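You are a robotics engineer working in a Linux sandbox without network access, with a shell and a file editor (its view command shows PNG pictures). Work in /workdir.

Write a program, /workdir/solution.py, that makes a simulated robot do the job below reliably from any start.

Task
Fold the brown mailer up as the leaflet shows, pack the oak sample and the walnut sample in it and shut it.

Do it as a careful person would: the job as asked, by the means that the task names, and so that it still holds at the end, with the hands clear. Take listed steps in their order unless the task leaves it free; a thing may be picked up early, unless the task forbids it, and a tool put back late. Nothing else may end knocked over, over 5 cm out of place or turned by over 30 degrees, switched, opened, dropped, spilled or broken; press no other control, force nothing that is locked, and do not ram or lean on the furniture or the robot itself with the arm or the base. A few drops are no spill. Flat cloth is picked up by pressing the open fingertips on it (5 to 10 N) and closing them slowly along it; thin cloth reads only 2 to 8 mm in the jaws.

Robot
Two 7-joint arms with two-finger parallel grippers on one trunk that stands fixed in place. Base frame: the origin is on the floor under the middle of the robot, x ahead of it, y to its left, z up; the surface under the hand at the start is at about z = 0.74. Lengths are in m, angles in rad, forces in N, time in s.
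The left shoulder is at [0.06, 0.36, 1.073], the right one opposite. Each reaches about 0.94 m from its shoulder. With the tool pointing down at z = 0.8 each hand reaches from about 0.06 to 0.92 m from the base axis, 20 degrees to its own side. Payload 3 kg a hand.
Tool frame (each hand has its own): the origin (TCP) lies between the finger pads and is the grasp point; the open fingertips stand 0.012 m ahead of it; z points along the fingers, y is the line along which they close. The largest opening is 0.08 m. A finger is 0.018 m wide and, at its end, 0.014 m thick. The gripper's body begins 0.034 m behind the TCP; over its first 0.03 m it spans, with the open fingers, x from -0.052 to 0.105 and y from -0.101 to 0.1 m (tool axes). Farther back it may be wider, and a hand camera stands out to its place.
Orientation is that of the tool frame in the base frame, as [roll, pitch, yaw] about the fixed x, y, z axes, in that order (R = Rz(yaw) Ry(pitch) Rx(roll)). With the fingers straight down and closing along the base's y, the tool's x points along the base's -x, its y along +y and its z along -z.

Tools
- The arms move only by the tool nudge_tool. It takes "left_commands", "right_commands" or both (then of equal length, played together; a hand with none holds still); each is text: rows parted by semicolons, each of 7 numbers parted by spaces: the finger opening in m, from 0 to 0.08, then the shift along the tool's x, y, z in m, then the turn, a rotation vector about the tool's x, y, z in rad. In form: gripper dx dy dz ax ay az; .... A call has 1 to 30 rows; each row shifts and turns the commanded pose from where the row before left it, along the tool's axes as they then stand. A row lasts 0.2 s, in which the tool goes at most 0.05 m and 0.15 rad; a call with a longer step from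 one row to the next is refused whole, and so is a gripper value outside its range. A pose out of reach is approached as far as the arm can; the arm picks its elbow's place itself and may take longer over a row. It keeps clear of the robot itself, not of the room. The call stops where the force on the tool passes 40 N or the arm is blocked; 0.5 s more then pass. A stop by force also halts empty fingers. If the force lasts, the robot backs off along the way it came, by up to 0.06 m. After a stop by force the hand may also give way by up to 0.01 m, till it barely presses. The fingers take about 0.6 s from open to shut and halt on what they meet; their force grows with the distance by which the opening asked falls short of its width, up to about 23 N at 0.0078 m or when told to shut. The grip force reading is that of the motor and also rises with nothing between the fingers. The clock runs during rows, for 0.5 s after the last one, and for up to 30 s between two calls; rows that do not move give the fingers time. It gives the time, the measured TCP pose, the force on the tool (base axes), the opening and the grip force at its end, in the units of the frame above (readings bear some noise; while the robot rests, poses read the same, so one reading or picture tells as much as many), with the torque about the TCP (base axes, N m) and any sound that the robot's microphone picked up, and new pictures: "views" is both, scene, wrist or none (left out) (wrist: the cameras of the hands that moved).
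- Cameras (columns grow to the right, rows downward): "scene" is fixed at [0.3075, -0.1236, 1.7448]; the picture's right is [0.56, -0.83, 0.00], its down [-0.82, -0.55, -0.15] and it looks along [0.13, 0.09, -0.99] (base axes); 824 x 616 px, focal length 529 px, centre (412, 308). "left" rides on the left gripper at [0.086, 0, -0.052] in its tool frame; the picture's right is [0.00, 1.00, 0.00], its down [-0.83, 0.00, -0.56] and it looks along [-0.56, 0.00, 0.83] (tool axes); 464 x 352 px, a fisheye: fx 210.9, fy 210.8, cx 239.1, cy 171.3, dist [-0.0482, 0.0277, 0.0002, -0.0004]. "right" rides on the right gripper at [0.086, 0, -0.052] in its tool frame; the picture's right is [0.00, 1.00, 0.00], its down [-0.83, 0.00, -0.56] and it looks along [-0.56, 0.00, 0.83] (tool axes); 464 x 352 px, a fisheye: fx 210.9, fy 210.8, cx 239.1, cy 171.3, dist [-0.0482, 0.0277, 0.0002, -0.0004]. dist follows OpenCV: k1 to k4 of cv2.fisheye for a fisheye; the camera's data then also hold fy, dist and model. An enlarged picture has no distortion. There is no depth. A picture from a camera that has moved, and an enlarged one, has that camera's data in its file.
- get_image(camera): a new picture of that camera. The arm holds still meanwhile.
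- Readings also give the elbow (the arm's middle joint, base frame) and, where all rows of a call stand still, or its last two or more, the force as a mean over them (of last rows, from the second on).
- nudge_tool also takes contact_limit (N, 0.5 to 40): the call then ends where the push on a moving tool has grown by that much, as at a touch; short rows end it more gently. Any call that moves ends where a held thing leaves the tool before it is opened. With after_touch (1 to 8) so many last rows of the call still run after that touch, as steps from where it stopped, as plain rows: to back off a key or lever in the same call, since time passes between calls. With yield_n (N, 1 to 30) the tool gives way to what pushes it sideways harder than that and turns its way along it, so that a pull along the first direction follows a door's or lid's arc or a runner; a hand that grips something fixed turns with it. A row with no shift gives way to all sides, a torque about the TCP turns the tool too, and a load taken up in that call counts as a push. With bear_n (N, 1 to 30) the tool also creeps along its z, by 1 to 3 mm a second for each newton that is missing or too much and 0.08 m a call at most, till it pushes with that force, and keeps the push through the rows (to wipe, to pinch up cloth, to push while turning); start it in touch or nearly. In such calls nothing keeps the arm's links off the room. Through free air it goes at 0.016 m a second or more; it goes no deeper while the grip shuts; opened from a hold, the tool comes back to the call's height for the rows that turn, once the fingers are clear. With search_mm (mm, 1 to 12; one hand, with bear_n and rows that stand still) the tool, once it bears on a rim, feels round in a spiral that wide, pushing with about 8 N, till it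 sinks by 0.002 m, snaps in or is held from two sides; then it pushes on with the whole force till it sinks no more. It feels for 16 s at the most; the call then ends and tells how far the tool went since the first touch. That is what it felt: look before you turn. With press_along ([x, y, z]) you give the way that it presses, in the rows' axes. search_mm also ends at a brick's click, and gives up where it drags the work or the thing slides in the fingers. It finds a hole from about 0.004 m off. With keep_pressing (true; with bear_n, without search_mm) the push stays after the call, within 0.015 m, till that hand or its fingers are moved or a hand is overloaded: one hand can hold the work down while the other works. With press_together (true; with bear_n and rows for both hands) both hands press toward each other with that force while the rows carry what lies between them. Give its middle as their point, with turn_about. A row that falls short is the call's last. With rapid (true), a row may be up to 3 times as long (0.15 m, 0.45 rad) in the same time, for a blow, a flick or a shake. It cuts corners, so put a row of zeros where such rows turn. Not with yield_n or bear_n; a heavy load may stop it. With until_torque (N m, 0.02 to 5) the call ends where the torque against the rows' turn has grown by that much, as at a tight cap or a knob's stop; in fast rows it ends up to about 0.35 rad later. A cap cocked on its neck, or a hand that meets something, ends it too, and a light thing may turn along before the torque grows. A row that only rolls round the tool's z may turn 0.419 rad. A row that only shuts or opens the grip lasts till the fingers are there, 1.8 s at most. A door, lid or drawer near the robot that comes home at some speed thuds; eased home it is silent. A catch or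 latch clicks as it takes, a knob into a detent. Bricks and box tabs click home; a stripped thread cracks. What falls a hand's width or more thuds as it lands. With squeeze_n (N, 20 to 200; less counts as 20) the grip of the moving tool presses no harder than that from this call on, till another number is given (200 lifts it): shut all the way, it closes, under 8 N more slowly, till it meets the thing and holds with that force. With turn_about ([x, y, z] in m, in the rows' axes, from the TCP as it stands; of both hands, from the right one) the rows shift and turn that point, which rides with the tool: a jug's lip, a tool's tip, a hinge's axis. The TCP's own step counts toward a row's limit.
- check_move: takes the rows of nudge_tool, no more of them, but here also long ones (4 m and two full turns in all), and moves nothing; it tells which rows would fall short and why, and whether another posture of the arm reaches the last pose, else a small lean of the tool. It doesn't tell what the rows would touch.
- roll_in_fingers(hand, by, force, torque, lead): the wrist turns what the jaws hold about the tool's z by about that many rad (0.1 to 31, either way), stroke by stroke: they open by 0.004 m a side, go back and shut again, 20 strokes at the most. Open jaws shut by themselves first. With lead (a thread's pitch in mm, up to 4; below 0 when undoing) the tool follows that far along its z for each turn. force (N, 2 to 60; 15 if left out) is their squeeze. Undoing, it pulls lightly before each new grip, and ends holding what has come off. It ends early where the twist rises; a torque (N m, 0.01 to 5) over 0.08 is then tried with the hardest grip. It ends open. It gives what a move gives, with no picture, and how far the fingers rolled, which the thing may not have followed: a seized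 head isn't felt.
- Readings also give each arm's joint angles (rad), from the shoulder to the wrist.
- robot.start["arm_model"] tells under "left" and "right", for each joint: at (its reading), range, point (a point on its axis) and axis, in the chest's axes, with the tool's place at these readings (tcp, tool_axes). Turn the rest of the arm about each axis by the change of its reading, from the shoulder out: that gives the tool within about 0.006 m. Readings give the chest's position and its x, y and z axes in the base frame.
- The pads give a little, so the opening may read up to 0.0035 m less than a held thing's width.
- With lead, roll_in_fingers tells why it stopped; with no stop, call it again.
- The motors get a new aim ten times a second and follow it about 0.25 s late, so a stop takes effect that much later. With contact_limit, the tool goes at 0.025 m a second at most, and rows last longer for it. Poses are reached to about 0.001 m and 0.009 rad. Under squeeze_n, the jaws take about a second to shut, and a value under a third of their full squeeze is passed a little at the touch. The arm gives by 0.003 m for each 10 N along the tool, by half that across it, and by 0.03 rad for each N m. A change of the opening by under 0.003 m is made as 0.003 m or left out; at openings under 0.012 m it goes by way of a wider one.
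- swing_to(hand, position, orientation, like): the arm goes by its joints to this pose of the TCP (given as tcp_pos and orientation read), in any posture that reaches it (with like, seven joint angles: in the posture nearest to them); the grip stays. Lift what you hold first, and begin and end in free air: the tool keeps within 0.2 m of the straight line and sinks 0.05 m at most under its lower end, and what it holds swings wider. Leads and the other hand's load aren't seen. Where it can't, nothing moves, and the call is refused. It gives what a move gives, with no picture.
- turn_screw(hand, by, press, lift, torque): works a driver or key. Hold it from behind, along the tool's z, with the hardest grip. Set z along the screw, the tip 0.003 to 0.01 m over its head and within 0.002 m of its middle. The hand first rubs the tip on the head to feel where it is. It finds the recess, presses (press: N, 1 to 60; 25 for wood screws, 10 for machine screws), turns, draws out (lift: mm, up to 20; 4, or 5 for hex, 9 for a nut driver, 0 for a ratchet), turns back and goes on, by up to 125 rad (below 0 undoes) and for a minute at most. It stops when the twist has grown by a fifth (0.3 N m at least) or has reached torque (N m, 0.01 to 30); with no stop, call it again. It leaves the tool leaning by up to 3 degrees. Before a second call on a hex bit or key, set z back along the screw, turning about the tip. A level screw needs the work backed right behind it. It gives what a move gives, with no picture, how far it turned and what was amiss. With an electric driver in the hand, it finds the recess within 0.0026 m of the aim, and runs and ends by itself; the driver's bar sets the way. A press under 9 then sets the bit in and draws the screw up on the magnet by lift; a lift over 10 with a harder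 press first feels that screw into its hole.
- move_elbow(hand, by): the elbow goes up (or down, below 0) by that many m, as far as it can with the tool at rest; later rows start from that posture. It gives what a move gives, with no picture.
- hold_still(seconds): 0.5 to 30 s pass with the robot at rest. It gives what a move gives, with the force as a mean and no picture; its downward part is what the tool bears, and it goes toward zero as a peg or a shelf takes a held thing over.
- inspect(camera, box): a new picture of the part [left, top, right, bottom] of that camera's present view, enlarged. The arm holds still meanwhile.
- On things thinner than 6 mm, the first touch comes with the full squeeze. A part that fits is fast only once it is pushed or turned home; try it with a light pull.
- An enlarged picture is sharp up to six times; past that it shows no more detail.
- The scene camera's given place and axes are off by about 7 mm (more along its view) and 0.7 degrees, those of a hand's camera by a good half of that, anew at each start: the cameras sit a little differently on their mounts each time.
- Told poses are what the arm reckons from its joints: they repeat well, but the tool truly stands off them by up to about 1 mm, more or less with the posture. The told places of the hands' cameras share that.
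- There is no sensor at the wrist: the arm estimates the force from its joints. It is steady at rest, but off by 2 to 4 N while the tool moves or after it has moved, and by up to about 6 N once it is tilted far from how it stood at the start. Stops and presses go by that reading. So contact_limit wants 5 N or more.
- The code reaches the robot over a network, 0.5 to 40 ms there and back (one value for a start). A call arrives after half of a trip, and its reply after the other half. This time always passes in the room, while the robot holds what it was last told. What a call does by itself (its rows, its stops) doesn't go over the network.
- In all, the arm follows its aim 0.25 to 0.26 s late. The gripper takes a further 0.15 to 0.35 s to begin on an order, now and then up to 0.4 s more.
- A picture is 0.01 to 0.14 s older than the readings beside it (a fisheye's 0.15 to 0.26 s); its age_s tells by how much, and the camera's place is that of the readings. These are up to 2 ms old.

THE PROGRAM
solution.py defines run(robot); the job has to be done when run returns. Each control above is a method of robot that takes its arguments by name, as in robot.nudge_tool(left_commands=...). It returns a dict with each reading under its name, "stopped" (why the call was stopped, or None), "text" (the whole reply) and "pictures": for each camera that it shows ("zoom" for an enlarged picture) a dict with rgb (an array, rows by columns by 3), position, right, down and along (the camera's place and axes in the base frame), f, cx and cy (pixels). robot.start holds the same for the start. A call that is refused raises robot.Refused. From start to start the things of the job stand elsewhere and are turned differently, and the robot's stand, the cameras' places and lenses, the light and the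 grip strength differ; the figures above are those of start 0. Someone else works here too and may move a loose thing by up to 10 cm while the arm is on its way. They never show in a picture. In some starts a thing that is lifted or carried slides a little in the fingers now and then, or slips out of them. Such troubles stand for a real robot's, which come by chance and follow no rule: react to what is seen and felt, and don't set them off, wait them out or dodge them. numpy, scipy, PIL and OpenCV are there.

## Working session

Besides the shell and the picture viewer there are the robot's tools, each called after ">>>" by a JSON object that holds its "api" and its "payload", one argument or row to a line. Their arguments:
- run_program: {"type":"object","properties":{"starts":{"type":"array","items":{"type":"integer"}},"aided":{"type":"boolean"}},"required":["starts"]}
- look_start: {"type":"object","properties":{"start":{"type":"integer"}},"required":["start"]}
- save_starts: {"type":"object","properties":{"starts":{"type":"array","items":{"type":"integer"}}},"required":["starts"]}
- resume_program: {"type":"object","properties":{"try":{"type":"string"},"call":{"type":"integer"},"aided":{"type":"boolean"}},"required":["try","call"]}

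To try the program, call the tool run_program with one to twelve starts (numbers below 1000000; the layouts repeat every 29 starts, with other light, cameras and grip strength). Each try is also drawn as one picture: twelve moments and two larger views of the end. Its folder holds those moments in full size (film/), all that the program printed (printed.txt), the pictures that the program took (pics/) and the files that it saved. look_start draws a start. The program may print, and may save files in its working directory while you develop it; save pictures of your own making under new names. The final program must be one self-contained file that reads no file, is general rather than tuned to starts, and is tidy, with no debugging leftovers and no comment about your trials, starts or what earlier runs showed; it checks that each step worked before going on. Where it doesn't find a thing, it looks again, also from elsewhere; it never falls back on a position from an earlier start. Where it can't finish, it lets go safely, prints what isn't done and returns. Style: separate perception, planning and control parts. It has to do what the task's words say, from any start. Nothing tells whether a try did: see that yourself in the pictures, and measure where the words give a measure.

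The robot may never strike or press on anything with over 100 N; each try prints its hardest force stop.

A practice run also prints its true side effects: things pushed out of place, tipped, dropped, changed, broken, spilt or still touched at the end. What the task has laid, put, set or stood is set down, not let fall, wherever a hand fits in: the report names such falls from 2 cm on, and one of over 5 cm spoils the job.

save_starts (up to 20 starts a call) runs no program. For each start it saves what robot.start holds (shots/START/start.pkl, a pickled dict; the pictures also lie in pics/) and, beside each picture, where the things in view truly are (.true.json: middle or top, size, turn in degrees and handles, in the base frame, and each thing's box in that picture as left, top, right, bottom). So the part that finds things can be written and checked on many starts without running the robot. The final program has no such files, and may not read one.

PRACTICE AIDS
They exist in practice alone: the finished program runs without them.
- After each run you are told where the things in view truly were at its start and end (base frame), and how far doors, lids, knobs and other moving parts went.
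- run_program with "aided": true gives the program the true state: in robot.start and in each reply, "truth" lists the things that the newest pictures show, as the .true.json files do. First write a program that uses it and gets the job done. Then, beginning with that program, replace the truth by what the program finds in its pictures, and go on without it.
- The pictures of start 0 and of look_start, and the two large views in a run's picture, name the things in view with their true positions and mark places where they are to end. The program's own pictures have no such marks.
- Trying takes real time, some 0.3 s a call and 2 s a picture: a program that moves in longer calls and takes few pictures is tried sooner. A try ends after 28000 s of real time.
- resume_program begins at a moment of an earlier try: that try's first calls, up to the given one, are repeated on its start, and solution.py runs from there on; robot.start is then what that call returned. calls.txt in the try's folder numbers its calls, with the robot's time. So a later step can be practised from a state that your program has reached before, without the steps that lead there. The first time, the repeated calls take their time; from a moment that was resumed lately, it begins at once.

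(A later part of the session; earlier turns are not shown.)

>>> {"api": "run_program", "payload": {
  "starts": [128,143,133,120],
  "aided": true
}}

```text
start 128: the program ran to its end; ended at 966 s after 548 calls; force stops 4, the hardest at 40 N; side effects: none; picture: runs/103_start128/film.png
truly, at the start (base frame, m): brown mailer middle [0.504, 0.187, 0.741], turned 122.0 degrees; oak sample middle [0.373, -0.138, 0.748], turned -80.0 degrees; brown mailer inside top [0.5, 0.185, 0.743], turned 122.0 degrees; walnut sample middle [0.61, -0.195, 0.748], turned 18.0 degrees; mailer leaflet middle [0.805, 0.166, 0.873], turned -90.0 degrees; brown mailer front wall middle [0.577, 0.234, 0.741], turned to 0.0 degrees (shut 90.0, open 0.0); brown mailer right front ear middle [0.515, 0.33, 0.741], turned to -0.0 degrees (shut 90.0, open 0.0); brown mailer left front ear middle [0.638, 0.136, 0.741], turned to -0.0 degrees (shut 90.0, open 0.0); brown mailer right outer wall middle [0.438, 0.292, 0.741], turned to -0.0 degrees (shut 90.0, open 0.0); end bracket middle [0.475, -0.338, 0.757], turned 5.0 degrees; brown mailer right wall top middle [0.42, 0.321, 0.741], turned to 0.0 degrees (shut 90.0, open 0.0); brown mailer left outer wall middle [0.57, 0.082, 0.741], turned to -0.0 degrees (shut 90.0, open 0.0); knurled screw middle [0.668, 0.543, 0.764], turned 90.0 degrees; brown mailer right inner wall middle [0.402, 0.349, 0.741], turned to 0.0 degrees (shut 90.0, open 0.0); brown mailer left wall top middle [0.588, 0.054, 0.741], turned to 0.0 degrees (shut 90.0, open 0.0); brown mailer back wall middle [0.43, 0.141, 0.741], turned to -0.0 degrees (shut 90.0, open 0.0)
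truly, at the end (base frame, m): brown mailer right wall top middle [0.488, -0.029, 0.803], turned to 88.3 degrees (shut 90.0, open 0.0); mailer leaflet middle [0.811, 0.166, 0.873], turned -90.0 degrees; brown mailer right lid wing middle [0.489, -0.021, 0.778], turned to 89.7 degrees (shut 90.0, open 0.0); brown mailer right outer wall middle [0.488, -0.032, 0.772], turned to 89.5 degrees (shut 90.0, open 0.0); brown mailer right inner wall middle [0.489, -0.025, 0.773], turned to 91.0 degrees (shut 90.0, open 0.0); brown mailer left wall top middle [0.494, 0.151, 0.803], turned to 88.7 degrees (shut 90.0, open 0.0); brown mailer lid middle [0.492, 0.061, 0.8], turned to 91.2 degrees (shut 90.0, open 0.0); brown mailer left lid wing middle [0.495, 0.143, 0.778], turned to 90.4 degrees (shut 90.0, open 0.0); brown mailer left outer wall middle [0.494, 0.155, 0.772], turned to 89.5 degrees (shut 90.0, open 0.0); brown mailer front wall middle [0.434, 0.063, 0.772], turned to 89.2 degrees (shut 90.0, open 0.0); brown mailer left inner wall middle [0.494, 0.147, 0.773], turned to 90.6 degrees (shut 90.0, open 0.0); brown mailer back wall middle [0.547, 0.059, 0.772], turned to 91.2 degrees (shut 90.0, open 0.0); end bracket middle [0.475, -0.338, 0.757], turned 5.0 degrees; knurled screw middle [0.668, 0.543, 0.764], turned 90.0 degrees; chain link middle [0.363, -0.425, 0.757], turned 0.0 degrees
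truly, parts that move: brown mailer front wall turns from 90 (shut) to 0 (open) degrees: 0 at the start, 0 to 142.5 on the way, 89.2 at the end; brown mailer right front ear turns from 90 (shut) to 0 (open) degrees: -0 at the start, -16.9 to 145.4 on the way, 89.5 at the end; brown mailer left front ear turns from 90 (shut) to 0 (open) degrees: -0 at the start, -16.9 to 146.8 on the way, 89.5 at the end; brown mailer right outer wall turns from 90 (shut) to 0 (open) degrees: -0 at the start, -0.2 to 90.4 on the way, 89.5 at the end; brown mailer right wall top turns from 90 (shut) to 0 (open) degrees: 0 at the start, -0.3 to 96.2 on the way, 88.3 at the end; brown mailer left outer wall turns from 90 (shut) to 0 (open) degrees: -0 at the start, -0 to 90.4 on the way, 89.5 at the end; brown mailer right inner wall turns from 90 (shut) to 0 (open) degrees: 0 at the start, 0 to 110.6 on the way, 91 at the end; brown mailer left wall top turns from 90 (shut) to 0 (open) degrees: 0 at the start, -0.3 to 99.3 on the way, 88.7 at the end
.5 at [88.9 -7.5 23.5] F[ 6.  -5.7 28.6] w9.4 0 fw=89 row=90 rwt=71 riw=109 bw=86
   bear 320 12 aim 12.0 at [88.5 -8.7 20. ] F[ 2.7 -4.  27. ] w12.2 0 fw=89 row=90 rwt=69 riw=109 bw=85
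   bear 328 0 aim 12.9 at [89.2 -9.  20.2] F[ 3.  -5.3 26.5] w9.0 0 fw=89 row=90 rwt=71 riw=110 bw=85
   bear 336 12 aim 12.1 at [89.4 -8.7 19.7] F[-0.2 -5.7 22.9] w12.2 0 fw=89 row=90 rwt=70 riw=109 bw=85
   bear 344 0 aim 11.8 at [90.3 -8.6 20. ] F[-0.8 -5.6 19.4] w9.0 0 fw=88 row=90 rwt=71 riw=109 bw=85
   note 349 heard: click, click
   bear 353 12 aim 7.5 at [89.4 -8.6 17.8] F[ 2.4 -5.1 25. ] w12.2 2 fw=89 row=90 rwt=90 riw=90 bw=88
roll the right wall in n362 t649 real1777 True at [491.   60.  268.4] err [1.1 0.3 0. ] -0.0 | bw=88 fw=89 lbe=82 lfe=85 lid=7 rbe=90 rfe=90 riw=91 row=90 rwt=88 tf=2
   bear 388 0 aim 15.0 at [-89.8  -8.2  25.2] F[-0.6 -7.  23.3] w9.4 2 fw=89 low=90 lwt=74 liw=107
   note 392 heard: click, click
   bear 396 12 aim 11.1 at [-88.6  -9.2  17.5] F[-2.  -5.9 25.4] w12.2 4 fw=89 low=90 lwt=90 liw=91
roll the left wall in n405 t722 real2111 True at [493.7  62.3 267.2] err [-0.   0.7  0. ] 0.3 | bw=88 fw=90 lbe=90 lfe=90 liw=91 low=90 lwt=89 lid=6 rbe=90 rfe=90 riw=91 row=90 rwt=88
   sample 410 False sup 0.41 wal [-150.   673.7] -18.1
   sample 410 False sup 0.41 wal [-150.   673.7] -18.1
pack the first sample n445 t769 real2196 True at [493.1  62.2 267.2] err [ 0.1  0.2 -0. ] 0.0 | bw=89 fw=90 lbe=90 lfe=90 liw=91 low=90 lwt=89 lid=6 rbe=90 rfe=90 riw=91 row=90 rwt=88
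   samples oak [360.9 158.7   7.7] -77 wal [-29.    3.5  10.7] -0
pack the second sample n485 t817 real2287 True at [492.9  61.4 267.4] err [ 0.1  0.3 -0. ] 0.1 | bw=89 fw=90 lbe=90 lfe=90 liw=91 low=90 lwt=89 lid=7 rbe=90 rfe=90 riw=91 row=90 rwt=88
   samples oak [30.3  3.5 10.7] -0 wal [-29.8   3.8  10.7] 1
fold the right wing n505 t864 real2475 True at [494.1  60.6 267. ] err [ 0.4  0.2 -0. ] 0.1 | bw=90 fw=90 lbe=90 lfe=90 liw=91 low=90 lwt=89 lid=8 rbe=90 rfe=90 riw=91 row=90 rwt=88 rw=90
fold the left wing n525 t912 real2662 True at [495.3  61.5 267.3] err [-0.2  0.3 -0. ] 0.3 | bw=90 fw=89 lbe=90 lfe=90 liw=91 low=90 lwt=89 lw=90 lid=9 rbe=90 rfe=90 riw=91 row=90 rwt=88 rw=90
shut the lid n548 t966 real2828 True at [491.1  60.3 268.2] err [ 0.7  0.2 -0. ] 0.1 | bw=91 fw=89 lbe=90 lfe=90 liw=91 low=90 lwt=89 lw=90 lid=91 rbe=90 rfe=90 riw=91 row=90 rwt=88 rw=90 tf=88
   samples oak [31.3  1.8 10.7] -0 wal [-29.8   2.9  10.7] -0
The samples are packed and the mailer is shut.

start 143: the program ran to its end; ended at 784 s after 465 calls; force stops 0; side effects: none; picture: runs/103_start143/film.png
truly, at the start (base frame, m): brown mailer middle [0.437, 0.245, 0.741], turned -61.0 degrees; oak sample middle [0.388, -0.192, 0.748], turned -150.0 degrees; brown mailer inside top [0.44, 0.247, 0.743], turned -61.0 degrees; walnut sample middle [0.453, -0.084, 0.748], turned -170.0 degrees; brown mailer right inner wall middle [0.529, 0.078, 0.741], turned to 0.0 degrees (shut 90.0, open 0.0); end bracket middle [0.525, -0.238, 0.757], turned 5.0 degrees; brown mailer back wall middle [0.513, 0.287, 0.741], turned to -0.0 degrees (shut 90.0, open 0.0); brown mailer right wall top middle [0.513, 0.107, 0.741], turned to 0.0 degrees (shut 90.0,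 open 0.0); brown mailer right front ear middle [0.417, 0.103, 0.741], turned to -0.0 degrees (shut 90.0, open 0.0); brown mailer left back ear middle [0.456, 0.387, 0.741], turned to 0.0 degrees (shut 90.0, open 0.0); brown mailer left outer wall middle [0.377, 0.354, 0.741], turned to -0.0 degrees (shut 90.0, open 0.0); brown mailer right outer wall middle [0.497, 0.136, 0.741], turned to -0.0 degrees (shut 90.0, open 0.0); brown mailer lid middle [0.588, 0.328, 0.741], turned to -0.0 degrees (shut 90.0, open 0.0); brown mailer left lid wing middle [0.538, 0.42, 0.741], turned to 0.0 degrees (shut 90.0, open 0.0); brown mailer left wall top middle [0.36, 0.383, 0.741], turned to 0.0 degrees (shut 90.0, open 0.0); brown mailer front wall middle [0.361, 0.203, 0.741], turned to 0.0 degrees (shut 90.0, open 0.0)
truly, at the end (base frame, m): brown mailer right wall top middle [0.505, 0.011, 0.803], turned to 88.8 degrees (shut 90.0, open 0.0); mailer leaflet middle [0.878, 0.205, 0.873], turned -90.0 degrees; brown mailer right lid wing middle [0.507, 0.019, 0.778], turned to 89.5 degrees (shut 90.0, open 0.0); brown mailer right outer wall middle [0.505, 0.008, 0.772], turned to 89.5 degrees (shut 90.0, open 0.0); brown mailer right inner wall middle [0.506, 0.015, 0.773], turned to 90.6 degrees (shut 90.0, open 0.0); brown mailer left wall top middle [0.527, 0.19, 0.803], turned to 89.5 degrees (shut 90.0, open 0.0); brown mailer lid middle [0.517, 0.101, 0.8], turned to 91.0 degrees (shut 90.0, open 0.0); brown mailer left lid wing middle [0.527, 0.182, 0.778], turned to 89.0 degrees (shut 90.0, open 0.0); brown mailer left outer wall middle [0.528, 0.194, 0.772], turned to 89.5 degrees (shut 90.0, open 0.0); brown mailer left inner wall middle [0.527, 0.186, 0.773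], turned to 89.9 degrees (shut 90.0, open 0.0); brown mailer front wall middle [0.46, 0.108, 0.772], turned to 89.2 degrees (shut 90.0, open 0.0); end bracket middle [0.525, -0.238, 0.757], turned 5.0 degrees; brown mailer back wall middle [0.572, 0.094, 0.772], turned to 91.2 degrees (shut 90.0, open 0.0); chain link middle [0.413, -0.325, 0.757], turned 0.0 degrees
truly, parts that move: brown mailer right inner wall turns from 90 (shut) to 0 (open) degrees: 0 at the start, 0 to 109.9 on the way, 90.6 at the end; brown mailer back wall turns from 90 (shut) to 0 (open) degrees: -0 at the start, -0 to 143 on the way, 91.2 at the end; brown mailer right wall top turns from 90 (shut) to 0 (open) degrees: 0 at the start, -0.3 to 98.2 on the way, 88.8 at the end; brown mailer right front ear turns from 90 (shut) to 0 (open) degrees: -0 at the start, -9.6 to 145.7 on the way, 89.5 at the end; brown mailer left back ear turns from 90 (shut) to 0 (open) degrees: 0 at the start, -14.5 to 142.5 on the way, 89.5 at the end; brown mailer left outer wall turns from 90 (shut) to 0 (open) degrees: -0 at the start, -0 to 90.4 on the way, 89.5 at the end; brown mailer right outer wall turns from 90 (shut) to 0 (open) degrees: -0 at the start, -0 to 90.4 on the way, 89.5 at the end; brown mailer lid turns from 90 (shut) to 0 (open) degrees: -0 at the start, -0 to 91 on the way, 91 at the end
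2
raise the tuck flap's edge n160 t215 real454 True at [431.4  98.9 274.9] err [-0.7  1.6  0.3] 0.1 | fw=82 tf=16
fold the back wall n186 t280 real639 True at [429.8  98.7 274.9] err [-0.8  0.9  0.3] -0.0 | bw=85 fw=82 lid=13 tf=2
fold the right ears n220 t351 real819 True at [512.7  96.8 264.2] err [0.9 0.8 0.3] 0.2 | bw=76 fw=81 lid=12 rbe=83 rfe=85 tf=2
fold the left ears n240 t398 real940 True at [513.2  99.3 263.9] err [-0.8  1.2  0.3] -0.1 | bw=77 fw=81 lbe=83 lfe=85 lid=12 rbe=83 rfe=85 tf=2
   note 269 heard: click, click
   bear 271 0 aim 11.7 at [89.1 -7.7 23.4] F[ 7.1 -7.7 29. ] w9.4 2 riw=100 bw=87 rwt=81 row=90 fw=89
   bear 280 12 aim 9.1 at [88.4 -8.5 16.8] F[ 6.7 -5.9 25.1] w12.4 2 riw=91 bw=88 rwt=89 row=90 fw=89
roll the right wall in n289 t483 real1292 True at [512.6  97.7 265.5] err [ 0.2 -0.6  0.3] -0.0 | bw=88 fw=89 lbe=83 lfe=85 lid=9 rbe=90 rfe=90 riw=90 row=90 rwt=89
   note 314 heard: click, click
   bear 316 0 aim 12.9 at [-90.6  -7.3  23.2] F[ 2.2 -8.1 26.3] w9.4 4 low=90 lwt=80 fw=89 liw=100
   bear 324 12 aim 11.0 at [-89.3  -8.4  17.4] F[ 0.1 -7.5 25.5] w12.4 4 low=90 lwt=90 fw=89 liw=90
roll the left wall in n333 t557 real1626 True at [518.7 101.3 262.1] err [-1.4  0.5  0.3] 0.1 | bw=88 fw=89 lbe=90 lfe=90 liw=90 low=90 lwt=90 lid=9 rbe=90 rfe=90 riw=90 row=90 rwt=89
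pack the first sample n368 t599 real1706 True at [518.  100.4 262. ] err [-0.2 -0.1  0.3] 0.0 | bw=89 fw=89 lbe=90 lfe=90 liw=90 low=90 lwt=90 lid=9 rbe=90 rfe=90 riw=90 row=90 rwt=89
   samples oak [337.7 -87.    7.4] 38 wal [-30.5   4.9  10.4] -0
pack the second sample n403 t636 real1774 True at [518.2 100.4 262.1] err [-0.2  0.1  0.3] 0.1 | bw=89 fw=89 lbe=90 lfe=90 liw=90 low=90 lwt=90 lid=9 rbe=90 rfe=90 riw=90 row=90 rwt=89
   samples oak [29.   4.9 10.4] -0 wal [-30.5   4.7  10.4] -0
fold the right wing n423 t681 real1946 True at [519.6 100.8 262.3] err [-0.4 -0.1  0.3] 0.0 | bw=90 fw=90 lbe=90 lfe=90 liw=90 low=90 lwt=90 lid=11 rbe=90 rfe=90 riw=91 row=90 rwt=89 rw=90
fold the left wing n443 t728 real2118 True at [520.7 101.9 262.4] err [-1.3  0.2  0.3] 0.1 | bw=90 fw=89 lbe=90 lfe=90 liw=90 low=90 lwt=90 lw=89 lid=9 rbe=90 rfe=90 riw=91 row=90 rwt=89 rw=90
shut the lid n465 t784 real2257 True at [515.8 101.3 263. ] err [-0.6 -0.6  0.3] 0.0 | bw=91 fw=89 lbe=90 lfe=90 liw=90 low=90 lwt=90 lw=89 lid=91 rbe=90 rfe=90 riw=91 row=90 rwt=89 rw=90 tf=89
   samples oak [29.8  5.9 10.4] 0 wal [-30.6   5.5  10.4] -1
The samples are packed and the mailer is shut.

start 133: the program ran to its end; ended at 789 s after 450 calls; force stops 1, the hardest at 40 N; side effects: none; picture: runs/103_start133/film.png
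truly, at the start (base frame, m): brown mailer middle [0.44, 0.094, 0.741], turned -25.0 degrees; oak sample middle [0.319, -0.216, 0.748], turned -35.0 degrees; brown mailer inside top [0.442, 0.098, 0.743], turned -25.0 degrees; walnut sample middle [0.461, -0.228, 0.748], turned 96.0 degrees; brown mailer back wall middle [0.477, 0.174, 0.741], turned to -0.0 degrees (shut 90.0, open 0.0); brown mailer right back ear middle [0.58, 0.124, 0.741], turned to 0.0 degrees (shut 90.0, open 0.0); brown mailer right outer wall middle [0.553, 0.042, 0.741], turned to -0.0 degrees (shut 90.0, open 0.0); brown mailer lid middle [0.512, 0.251, 0.741], turned to -0.0 degrees (shut 90.0, open 0.0); brown mailer right lid wing middle [0.607, 0.208, 0.741], turned to 0.0 degrees (shut 90.0, open 0.0); brown mailer right wall top middle [0.584, 0.028, 0.741], turned to 0.0 degrees (shut 90.0, open 0.0); brown mailer left back ear middle [0.372, 0.22, 0.741], turned to 0.0 degrees (shut 90.0, open 0.0); brown mailer front wall middle [0.404, 0.016, 0.741], turned to 0.0 degrees (shut 90.0, open 0.0); end bracket middle [0.475, -0.388, 0.757], turned 5.0 degrees; brown mailer right inner wall middle [0.614, 0.014, 0.741], turned to 0.0 degrees (shut 90.0, open 0.0); brown mailer right front ear middle [0.509, -0.032, 0.741], turned to -0.0 degrees (shut 90.0, open 0.0); brown mailer left outer wall middle [0.328, 0.146, 0.741], turned to -0.0 degrees (shut 90.0, open 0.0)
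truly, at the end (base frame, m): brown mailer right wall top middle [0.521, -0.014, 0.803], turned to 88.6 degrees (shut 90.0, open 0.0); brown mailer right lid wing middle [0.521, -0.006, 0.778], turned to 89.7 degrees (shut 90.0, open 0.0); brown mailer right outer wall middle [0.521, -0.018, 0.772], turned to 89.5 degrees (shut 90.0, open 0.0); brown mailer right inner wall middle [0.521, -0.01, 0.773], turned to 90.7 degrees (shut 90.0, open 0.0); brown mailer left wall top middle [0.519, 0.166, 0.803], turned to 90.4 degrees (shut 90.0, open 0.0); mailer leaflet middle [0.82, 0.107, 0.873], turned -91.0 degrees; brown mailer lid middle [0.52, 0.076, 0.8], turned to 91.3 degrees (shut 90.0, open 0.0); brown mailer left lid wing middle [0.52, 0.158, 0.778], turned to 89.0 degrees (shut 90.0, open 0.0); brown mailer left outer wall middle [0.519, 0.17, 0.772], turned to 89.5 degrees (shut 90.0, open 0.0); brown mailer left inner wall middle [0.519, 0.162, 0.772], turned to 88.9 degrees (shut 90.0, open 0.0); brown mailer front wall middle [0.463, 0.075, 0.772], turned to 89.3 degrees (shut 90.0, open 0.0); brown mailer back wall middle [0.576, 0.077, 0.772], turned to 91.1 degrees (shut 90.0, open 0.0); knurled screw middle [0.668, 0.493, 0.764], turned 90.0 degrees; screw stand middle [0.668, 0.523, 0.753], turned -90.0 degrees; knurled screw middle [0.668, 0.553, 0.764], turned 90.0 degrees; end bracket middle [0.475, -0.388, 0.757], turned 5.0 degrees
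truly, parts that move: brown mailer back wall turns from 90 (shut) to 0 (open) degrees: -0 at the start, -0 to 143.1 on the way, 91.1 at the end; brown mailer right back ear turns from 90 (shut) to 0 (open) degrees: 0 at the start, -14.6 to 142.7 on the way, 89.5 at the end; brown mailer right outer wall turns from 90 (shut) to 0 (open) degrees: -0 at the start, -1.7 to 90.4 on the way, 89.5 at the end; brown mailer lid turns from 90 (shut) to 0 (open) degrees: -0 at the start, -0 to 91.3 on the way, 91.3 at the end; brown mailer right lid wing turns from 90 (shut) to 0 (open) degrees: 0 at the start, -0.1 to 151.3 on the way, 89.7 at the end; brown mailer right wall top turns from 90 (shut) to 0 (open) degrees: 0 at the start, -0.3 to 93.1 on the way, 88.6 at the end; brown mailer left back ear turns from 90 (shut) to 0 (open) degrees: 0 at the start, -14.6 to 142.3 on the way, 89.5 at the end; brown mailer front wall turns from 90 (shut) to 0 (open) degrees: 0 at the start, 0 to 139.9 on the way, 89.3 at the end
e tuck flap's edge n123 t188 real365 True at [366.4  99.2 275.8] err [-0.8  0.5 -0.6] -0.2 | fw=82 tf=16
fold the back wall n148 t253 real558 True at [366.8  98.4 275.6] err [-0.1 -0.1 -0.6] -0.0 | bw=85 fw=81 lid=13 tf=2
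fold the right ears n182 t326 real737 True at [511.2  70.1 272.2] err [ 0.1  0.4 -0.6] -0.0 | bw=77 fw=81 lid=12 rbe=83 rfe=85 tf=2
fold the left ears n202 t374 real871 True at [511.2  71.4 272.2] err [-0.4  0.2 -0.6] -0.0 | bw=75 fw=81 lbe=83 lfe=85 lid=11 rbe=83 rfe=85 tf=2
   bear 233 0 aim 11.8 at [88.9 -9.7 24.2] F[ 4.8 -5.3 25.4] w9.3 0 bw=85 row=90 rwt=79 fw=89 riw=101
   note 234 heard: click, click
   bear 242 12 aim 7.5 at [87.8 -8.1 17.9] F[ 0.3 -4.6 22.6] w12.5 2 bw=88 row=90 rwt=89 fw=89 riw=91
roll the right wall in n251 t459 real1229 True at [513.3  70.4 273.5] err [ 1.4 -0.7 -0.6] -0.3 | bw=88 fw=89 lbe=83 lfe=85 lid=9 rbe=90 rfe=90 riw=91 row=90 rwt=89
   note 276 heard: click, click
   bear 278 0 aim 12.5 at [-90.7  -8.9  23.1] F[-4.9 -7.4 29.2] w9.3 4 fw=89 low=90 lwt=80 liw=100
   bear 287 12 aim 8.9 at [-89.   -8.8  17.3] F[-3.4 -5.5 26.7] w13.3 4 fw=89 low=90 lwt=90 liw=90
roll the left wall in n296 t535 real1530 True at [519.4  76.  270.5] err [ 0.  -0.3 -0.6] 0.2 | bw=88 fw=89 lbe=90 lfe=90 liw=89 low=90 lwt=90 lid=9 rbe=90 rfe=90 riw=91 row=90 rwt=89
pack the first sample n331 t579 real1620 True at [518.6  75.6 270.6] err [ 0.3 -1.  -0.6] 0.1 | bw=89 fw=89 lbe=90 lfe=90 liw=89 low=90 lwt=90 lid=9 rbe=90 rfe=90 riw=91 row=90 rwt=89
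   samples oak [ 289.7 -202.4    8.3] -36 wal [-28.3   6.7  11.3] -1
pack the second sample n388 t642 real1732 True at [518.4  75.5 270.6] err [ 0.4 -1.2 -0.6] 0.1 | bw=89 fw=89 lbe=90 lfe=90 liw=89 low=90 lwt=90 lid=9 rbe=90 rfe=90 riw=91 row=90 rwt=89
   samples oak [30.6  5.3 11.3] -1 wal [-28.4   6.9  11.3] -1
fold the right wing n408 t688 real1900 True at [519.8  74.7 270. ] err [ 1.  -0.9 -0.6] -0.3 | bw=90 fw=90 lbe=90 lfe=90 liw=89 low=90 lwt=90 lid=9 rbe=90 rfe=90 riw=91 row=90 rwt=89 rw=90
fold the left wing n428 t735 real2065 True at [523.2  75.4 269.8] err [-0.1  0.9 -0.6] 0.1 | bw=89 fw=89 lbe=90 lfe=90 liw=89 low=90 lwt=90 lw=88 lid=9 rbe=90 rfe=90 riw=91 row=90 rwt=89 rw=90
shut the lid n450 t789 real2214 True at [519.8  75.4 270.5] err [ 0.6 -0.2 -0.6] -0.1 | bw=91 fw=89 lbe=90 lfe=90 liw=89 low=90 lwt=90 lw=89 lid=91 rbe=90 rfe=90 riw=91 row=90 rwt=89 rw=90 tf=88
   samples oak [31.4  4.9 11.3] -0 wal [-29.6   6.4  11.3] -0
The samples are packed and the mailer is shut.

start 120: the program ran to its end; ended at 769 s after 447 calls; force stops 0; side effects: none; picture: runs/103_start120/film.png
truly, at the start (base frame, m): brown mailer middle [0.438, 0.207, 0.741], turned -100.0 degrees; oak sample middle [0.367, -0.238, 0.748], turned 33.0 degrees; brown mailer inside top [0.442, 0.207, 0.743], turned -100.0 degrees; walnut sample middle [0.626, -0.066, 0.748], turned -103.0 degrees; brown mailer left lid wing middle [0.626, 0.281, 0.741], turned to 0.0 degrees (shut 90.0, open 0.0); brown mailer left back ear middle [0.542, 0.306, 0.741], turned to 0.0 degrees (shut 90.0, open 0.0); end bracket middle [0.525, -0.288, 0.757], turned 5.0 degrees; brown mailer left outer wall middle [0.459, 0.33, 0.741], turned to -0.0 degrees (shut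 90.0, open 0.0); brown mailer left wall top middle [0.464, 0.363, 0.741], turned to 0.0 degrees (shut 90.0, open 0.0); brown mailer lid middle [0.608, 0.178, 0.741], turned to -0.0 degrees (shut 90.0, open 0.0); brown mailer back wall middle [0.524, 0.193, 0.741], turned to -0.0 degrees (shut 90.0, open 0.0); brown mailer left inner wall middle [0.47, 0.396, 0.741], turned to 0.0 degrees (shut 90.0, open 0.0); brown mailer tuck flap middle [0.688, 0.164, 0.741], turned to -0.0 degrees (shut 90.0, open 0.0); brown mailer left front ear middle [0.373, 0.335, 0.741], turned to -0.0 degrees (shut 90.0, open 0.0); brown mailer right lid wing middle [0.59, 0.075, 0.741], turned to 0.0 degrees (shut 90.0, open 0.0); brown mailer right inner wall middle [0.405, 0.019, 0.741], turned to 0.0 degrees (shut 90.0, open 0.0)
truly, at the end (base frame, m): brown mailer right wall top middle [0.5, -0.028, 0.803], turned to 88.2 degrees (shut 90.0, open 0.0); brown mailer right lid wing middle [0.502, -0.02, 0.778], turned to 89.8 degrees (shut 90.0, open 0.0); brown mailer right outer wall middle [0.499, -0.031, 0.772], turned to 89.5 degrees (shut 90.0, open 0.0); brown mailer right inner wall middle [0.5, -0.024, 0.773], turned to 91.1 degrees (shut 90.0, open 0.0); brown mailer left wall top middle [0.524, 0.151, 0.803], turned to 88.8 degrees (shut 90.0, open 0.0); brown mailer lid middle [0.512, 0.061, 0.8], turned to 91.3 degrees (shut 90.0, open 0.0); mailer leaflet middle [0.858, 0.076, 0.873], turned -92.0 degrees; brown mailer left lid wing middle [0.523, 0.143, 0.778], turned to 90.0 degrees (shut 90.0, open 0.0); brown mailer left outer wall middle [0.524, 0.154, 0.772], turned to 89.5 degrees (shut 90.0, open 0.0); brown mailer left inner wall middle [0.523, 0.147, 0.773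], turned to 90.6 degrees (shut 90.0, open 0.0); brown mailer front wall middle [0.456, 0.069, 0.772], turned to 89.3 degrees (shut 90.0, open 0.0); brown mailer back wall middle [0.567, 0.054, 0.772], turned to 91.1 degrees (shut 90.0, open 0.0); end bracket middle [0.525, -0.288, 0.757], turned 5.0 degrees; chain link middle [0.413, -0.375, 0.757], turned 0.0 degrees
truly, parts that move: brown mailer left lid wing turns from 90 (shut) to 0 (open) degrees: 0 at the start, -0.3 to 152 on the way, 90 at the end; brown mailer left back ear turns from 90 (shut) to 0 (open) degrees: 0 at the start, -15.9 to 143 on the way, 89.5 at the end; brown mailer left outer wall turns from 90 (shut) to 0 (open) degrees: -0 at the start, -0 to 90.4 on the way, 89.5 at the end; brown mailer left wall top turns from 90 (shut) to 0 (open) degrees: 0 at the start, -0.3 to 99.2 on the way, 88.8 at the end; brown mailer lid turns from 90 (shut) to 0 (open) degrees: -0 at the start, -0 to 91.3 on the way, 91.3 at the end; brown mailer back wall turns from 90 (shut) to 0 (open) degrees: -0 at the start, -0 to 143.3 on the way, 91.1 at the end; brown mailer left inner wall turns from 90 (shut) to 0 (open) degrees: 0 at the start, 0 to 106.8 on the way, 90.6 at the end; brown mailer tuck flap turns from 90 (shut) to 0 (open) degrees: -0 at the start, -18.9 to 121 on the way, 88.3 at the end
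 n121 t173 real363 True at [407.4 119.5 273.1] err [ 0.9  1.4 -0.1] 0.1 | fw=83 tf=17
fold the back wall n147 t237 real562 True at [405.2 120.6 273.4] err [ 0.1  0.4 -0.1] 0.2 | bw=85 fw=83 lbe=-4 lid=11 rbe=-4 tf=2
fold the right ears n181 t309 real732 True at [509.5  57.8 264.4] err [ 1.3  0.7 -0.1] 0.3 | bw=77 fw=82 lbe=-4 lid=10 rbe=83 rfe=85 tf=2
fold the left ears n200 t358 real870 True at [511.2  59.2 263.9] err [-0.   0.9 -0.1] 0.1 | bw=78 fw=81 lbe=83 lfe=86 lid=10 rbe=83 rfe=85 tf=2
   bear 230 0 aim 15.2 at [88.5 -7.6 23.7] F[ 3.5 -5.3 21.3] w9.2 0 bw=86 riw=103 fw=89 rwt=77 row=90
   note 233 heard: click, click
   bear 239 12 aim 8.8 at [88.9 -8.5 17.3] F[ 2.  -5.3 26.4] w12.3 2 bw=88 riw=91 fw=89 rwt=90 row=90
roll the right wall in n248 t442 real1214 True at [512.6  59.  264.1] err [ 0.9 -0.2 -0.1] 0.2 | bw=88 fw=89 lbe=83 lfe=86 lid=8 rbe=90 rfe=90 riw=91 row=90 rwt=88 tf=2
   bear 275 0 aim 12.8 at [-89.5 -10.1  24.2] F[-5.2 -8.2 29.3] w9.2 2 low=90 lwt=75 liw=105 fw=89
   note 279 heard: click, click
   bear 283 12 aim 11.0 at [-88.4  -8.2  17.4] F[-2.7 -8.3 24.8] w12.3 4 low=90 lwt=90 liw=91 fw=89
roll the left wall in n292 t515 real1508 True at [514.9  61.9 262.5] err [-0.6  0.2 -0.1] 0.2 | bw=88 fw=89 lbe=90 lfe=90 liw=90 low=90 lwt=89 lid=7 rbe=90 rfe=90 riw=91 row=90 rwt=88
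pack the first sample n327 t558 real1582 True at [514.5  61.1 262.4] err [ 0.1 -0.5 -0.1] 0.4 | bw=89 fw=89 lbe=90 lfe=90 liw=90 low=90 lwt=89 lid=7 rbe=90 rfe=90 riw=91 row=90 rwt=88
   samples oak [ 315.9 -106.9    7.8] 41 wal [-30.6   3.5  10.8] 1
pack the second sample n384 t620 real1689 True at [514.3  60.9 262.5] err [ 0.4 -0.7 -0.1] 0.5 | bw=89 fw=89 lbe=90 lfe=90 liw=90 low=90 lwt=89 lid=7 rbe=90 rfe=90 riw=91 row=90 rwt=88
   samples oak [28.7  3.5 10.8] -0 wal [-30.9   3.7  10.8] 1
fold the right wing n404 t666 real1866 True at [516.1  60.4 262.1] err [ 0.3 -0.5 -0.1] -0.2 | bw=90 fw=89 lbe=90 lfe=90 liw=90 low=90 lwt=89 lid=8 rbe=90 rfe=90 riw=91 row=90 rwt=88 rw=90
fold the left wing n424 t714 real2023 True at [516.8  62.5 262.5] err [-0.5  0.4 -0.1] 0.2 | bw=90 fw=90 lbe=90 lfe=90 liw=91 low=90 lwt=89 lw=90 lid=9 rbe=90 rfe=90 riw=91 row=90 rwt=88 rw=90
shut the lid n447 t769 real2168 True at [511.   60.8 262.6] err [ 0.6 -0.6 -0.1] 0.3 | bw=91 fw=89 lbe=90 lfe=90 liw=91 low=90 lwt=89 lw=90 lid=91 rbe=90 rfe=90 riw=91 row=90 rwt=88 rw=90 tf=88
   samples oak [31.   1.  10.8] -2 wal [-31.7   2.   10.8] -1
The samples are packed and the mailer is shut.
```

```bash
cd /workdir && ls src dev runs | head -150 && wc -l src/*.py && awk 'length>120' src/*.py
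```

```text
dev:
__pycache__
arm.py
build.py
dry.py
ed.py
fake.py
final.py
final_100.py
geo.py
harness.py
held.py
hid.py
hin.py
lay.py
lib.py
lk.py
load.py
maps.py
mont.py
moved.py
plan.py
planchk.py
rect.py
replay.py
routes.py
stages.py
strokes.py
sup.py
surv.py
trk.py

runs:
003_start10
004_start10
005_start10
006_start10
007_start10
008_start10
009_start10
010_start10
011_start10
012_start10
013_start10
014_start10
015_start10
016_start10
017_start10
018_start10
019_start10
020_start7
021_start7
022_start7
023_start7
024_start7
025_start7
026_start7
027_start7
028_start7
029_start0
030_start0
031_start0
032_start0
033_start0
034_start0
035_start0
036_start0
037_start0
038_start0
039_start0
040_start0
041_start0
042_start0
043_start0
044_start0
045_start0
046_start0
047_start0
048_start0
049_start0
050_start0
051_start0
052_start0
053_start0
054_start0
055_start0
056_start0
057_start0
058_start0
059_start0
060_start1
060_start29
060_start39
060_start58
061_start0
062_start0
063_start0
064_start0
065_start0
066_start0
067_start0
068_start0
069_start0
070_start0
071_start0
072_start0
073_start0
074_start0
075_start0
076_start0
077_start0
078_start0
079_start0
080_start0
081_start0
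082_start11
083_start11
084_start11
085_start11
086_start11
087_start11
088_start11
089_start11
090_start11
091_start11
092_start12
092_start19
092_start25
092_start3
093_start19
094_start19
095_start11
095_start16
095_start2
095_start23
095_start25
095_start28
095_start3
095_start4
096_start3
097_start0
097_start1
097_start10
097_start11
097_start13
097_start14
097_start15
097_start5
097_start6
097_start7
  267 src/p0_geometry.py
  256 src/p1_perception.py
   18 src/p2_hinges.py
   93 src/p2b_scene.py
  253 src/p3_paths.py
  277 src/p4_places.py
  239 src/p5_control.py
  553 src/p6_job.py
 1956 total
```

```bash
cd /workdir && cat runs/103_start128/printed.txt | cut -c1-220 | head -150
```

```text
   (fit sup 0.47)
   follow 14 True sup 0.97 err [2.7 5.8 0. ] 0.1
find the blank n14 t18 real29 True at [497.5 186.7 122.3] err [2.7 5.8 0. ] 0.1 | 
calibrate the cameras n29 t34 real53 True at [504.4 186.6 122.3] err [-1. -0.  0.] 0.1 | 
   mounts [-7.9  0.4  2.   4.3 -0.9  2.2] [-4.2  2.4 -0.   4.1 -4.5 -4.3] z 740.3000525338257
choose where to work n45 t53 real89 True at [503.6 186.7 122.3] err [-0.4  0.6  0. ] 0.2 | 
   places [340. 100. -88.] [490.  60. -92.] [array([ 374.7, -138.2,  100. ]), array([ 610.7, -195.1,   18.6])]
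   sample 67 False sup 0.43 wal [-150.   673.5] -18.0
   sample 67 False sup 0.43 wal [-150.   673.5] -18.0
   sample 67 False sup 0.38 wal [-30.  673.7] -18.1
   sample 67 False sup 0.38 wal [-30.  673.7] -18.1
   sample 67 False sup 0.50 wal [-395.2  105. ] -17.6
   sample 67 False sup 0.50 wal [-395.2  105. ] -17.6
make room on the bench n72 t90 real162 True at [503.7 186.6 122.3] err [-0.6  0.4  0. ] 0.2 | 
   stop 96 stopped in row 27 (right hand): the force on the tool passed its limit at 40 N (the readin l [  13.1 -120.7    0.7] F[1.7 1.3 0.8] q[ 0.4  0.4 -0.2  2.6  0.5  0.1 -1.2] r [-59.5 269.6   1.9] F[0.1 0.2 0.7] q[ 
   stop 97 stopped in row 3 (right hand): the force on the tool passed its limit at 40 N (the reading l [  25.3 -119.     0.6] F[ 1.3  1.5 -0.5] q[ 0.4  0.4 -0.2  2.6  0.5  0.1 -1.1] r [-70.  264.9   0.8] F[ 1.3  0.1 -1.
Could not lay the blank in place: stopped in row 3 (right hand): the force on the tool passed its limit at 40 N (the readings are from after the stop); the commanded pose is now the measured one
   (fit sup 0.18)
lay the blank in place n137 t204 real383 True at [341.3 102.  270.9] err [ 1.   1.2 -0. ] 0.2 | 
   follow 143 True sup 0.71 err [ 1.3  0.3 -0. ] 0.1
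   stop 147 stopped in row 6 (left hand): the force on the tool passed its limit at 40 N (the readings l [-26.5  17.4   8.9] F[1.2 0.3 0.5] q[-0.1  0.6  0.5  2.3  0.   1.   0.5] r [  43.2 -128.6    9.1] F[-0.  -0.2  0.2]
   stop 150 stopped in row 14 (left hand): the force on the tool passed its limit at 40 N (the reading l [-25.8  18.1   8.7] F[ 0.9  0.4 -0.3] q[-0.1  0.6  0.5  2.3  0.   1.   0.5] r [  43.3 -121.3   19.8] F[-0.2 -0.4 -0
   follow 159 True sup 0.63 err [ 0.1  0.5 -0. ] 0.2
Could not fold the front wall: the front wall stands at 6 degrees
fold the front wall n185 t300 real620 True at [347.8 102.1 273.9] err [ 0.2 -0.1 -0. ] 0.2 | fw=84 lfe=-5 rfe=-5
raise the tuck flap's edge n202 t328 real684 True at [350.6 100.2 274.3] err [ 1.1  1.7 -0. ] 0.0 | fw=84 lfe=-5 rfe=-5 tf=17
fold the back wall n228 t393 real883 True at [348.4 101.  274.5] err [ 0.4  0.3 -0. ] 0.2 | bw=84 fw=84 lfe=-5 lid=10 rfe=-5 tf=2
fold the right ears n262 t469 real1074 True at [490.6  58.8 268.4] err [ 1.2  0.9 -0. ] 0.3 | bw=76 fw=84 lfe=-5 lid=9 rbe=83 rfe=85 tf=2
fold the left ears n281 t519 real1199 True at [490.7  60.3 268.2] err [0.6 0.9 0. ] 0.1 | bw=75 fw=82 lbe=82 lfe=85 lid=9 rbe=83 rfe=85 tf=2
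   bear 312 0 aim 12.5 at [88.9 -7.5 23.5] F[ 6.  -5.7 28.6] w9.4 0 fw=89 row=90 rwt=71 riw=109 bw=86
   bear 320 12 aim 12.0 at [88.5 -8.7 20. ] F[ 2.7 -4.  27. ] w12.2 0 fw=89 row=90 rwt=69 riw=109 bw=85
   bear 328 0 aim 12.9 at [89.2 -9.  20.2] F[ 3.  -5.3 26.5] w9.0 0 fw=89 row=90 rwt=71 riw=110 bw=85
   bear 336 12 aim 12.1 at [89.4 -8.7 19.7] F[-0.2 -5.7 22.9] w12.2 0 fw=89 row=90 rwt=70 riw=109 bw=85
   bear 344 0 aim 11.8 at [90.3 -8.6 20. ] F[-0.8 -5.6 19.4] w9.0 0 fw=88 row=90 rwt=71 riw=109 bw=85
   note 349 heard: click, click
   bear 353 12 aim 7.5 at [89.4 -8.6 17.8] F[ 2.4 -5.1 25. ] w12.2 2 fw=89 row=90 rwt=90 riw=90 bw=88
roll the right wall in n362 t649 real1777 True at [491.   60.  268.4] err [1.1 0.3 0. ] -0.0 | bw=88 fw=89 lbe=82 lfe=85 lid=7 rbe=90 rfe=90 riw=91 row=90 rwt=88 tf=2
   bear 388 0 aim 15.0 at [-89.8  -8.2  25.2] F[-0.6 -7.  23.3] w9.4 2 fw=89 low=90 lwt=74 liw=107
   note 392 heard: click, click
   bear 396 12 aim 11.1 at [-88.6  -9.2  17.5] F[-2.  -5.9 25.4] w12.2 4 fw=89 low=90 lwt=90 liw=91
roll the left wall in n405 t722 real2111 True at [493.7  62.3 267.2] err [-0.   0.7  0. ] 0.3 | bw=88 fw=90 lbe=90 lfe=90 liw=91 low=90 lwt=89 lid=6 rbe=90 rfe=90 riw=91 row=90 rwt=88
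   sample 410 False sup 0.41 wal [-150.   673.7] -18.1
   sample 410 False sup 0.41 wal [-150.   673.7] -18.1
pack the first sample n445 t769 real2196 True at [493.1  62.2 267.2] err [ 0.1  0.2 -0. ] 0.0 | bw=89 fw=90 lbe=90 lfe=90 liw=91 low=90 lwt=89 lid=6 rbe=90 rfe=90 riw=91 row=90 rwt=88
   samples oak [360.9 158.7   7.7] -77 wal [-29.    3.5  10.7] -0
pack the second sample n485 t817 real2287 True at [492.9  61.4 267.4] err [ 0.1  0.3 -0. ] 0.1 | bw=89 fw=90 lbe=90 lfe=90 liw=91 low=90 lwt=89 lid=7 rbe=90 rfe=90 riw=91 row=90 rwt=88
   samples oak [30.3  3.5 10.7] -0 wal [-29.8   3.8  10.7] 1
fold the right wing n505 t864 real2475 True at [494.1  60.6 267. ] err [ 0.4  0.2 -0. ] 0.1 | bw=90 fw=90 lbe=90 lfe=90 liw=91 low=90 lwt=89 lid=8 rbe=90 rfe=90 riw=91 row=90 rwt=88 rw=90
fold the left wing n525 t912 real2662 True at [495.3  61.5 267.3] err [-0.2  0.3 -0. ] 0.3 | bw=90 fw=89 lbe=90 lfe=90 liw=91 low=90 lwt=89 lw=90 lid=9 rbe=90 rfe=90 riw=91 row=90 rwt=88 rw=90
shut the lid n548 t966 real2828 True at [491.1  60.3 268.2] err [ 0.7  0.2 -0. ] 0.1 | bw=91 fw=89 lbe=90 lfe=90 liw=91 low=90 lwt=89 lw=90 lid=91 rbe=90 rfe=90 riw=91 row=90 rwt=88 rw=90 tf=88
   samples oak [31.3  1.8 10.7] -0 wal [-29.8   2.9  10.7] -0
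The samples are packed and the mailer is shut.
```

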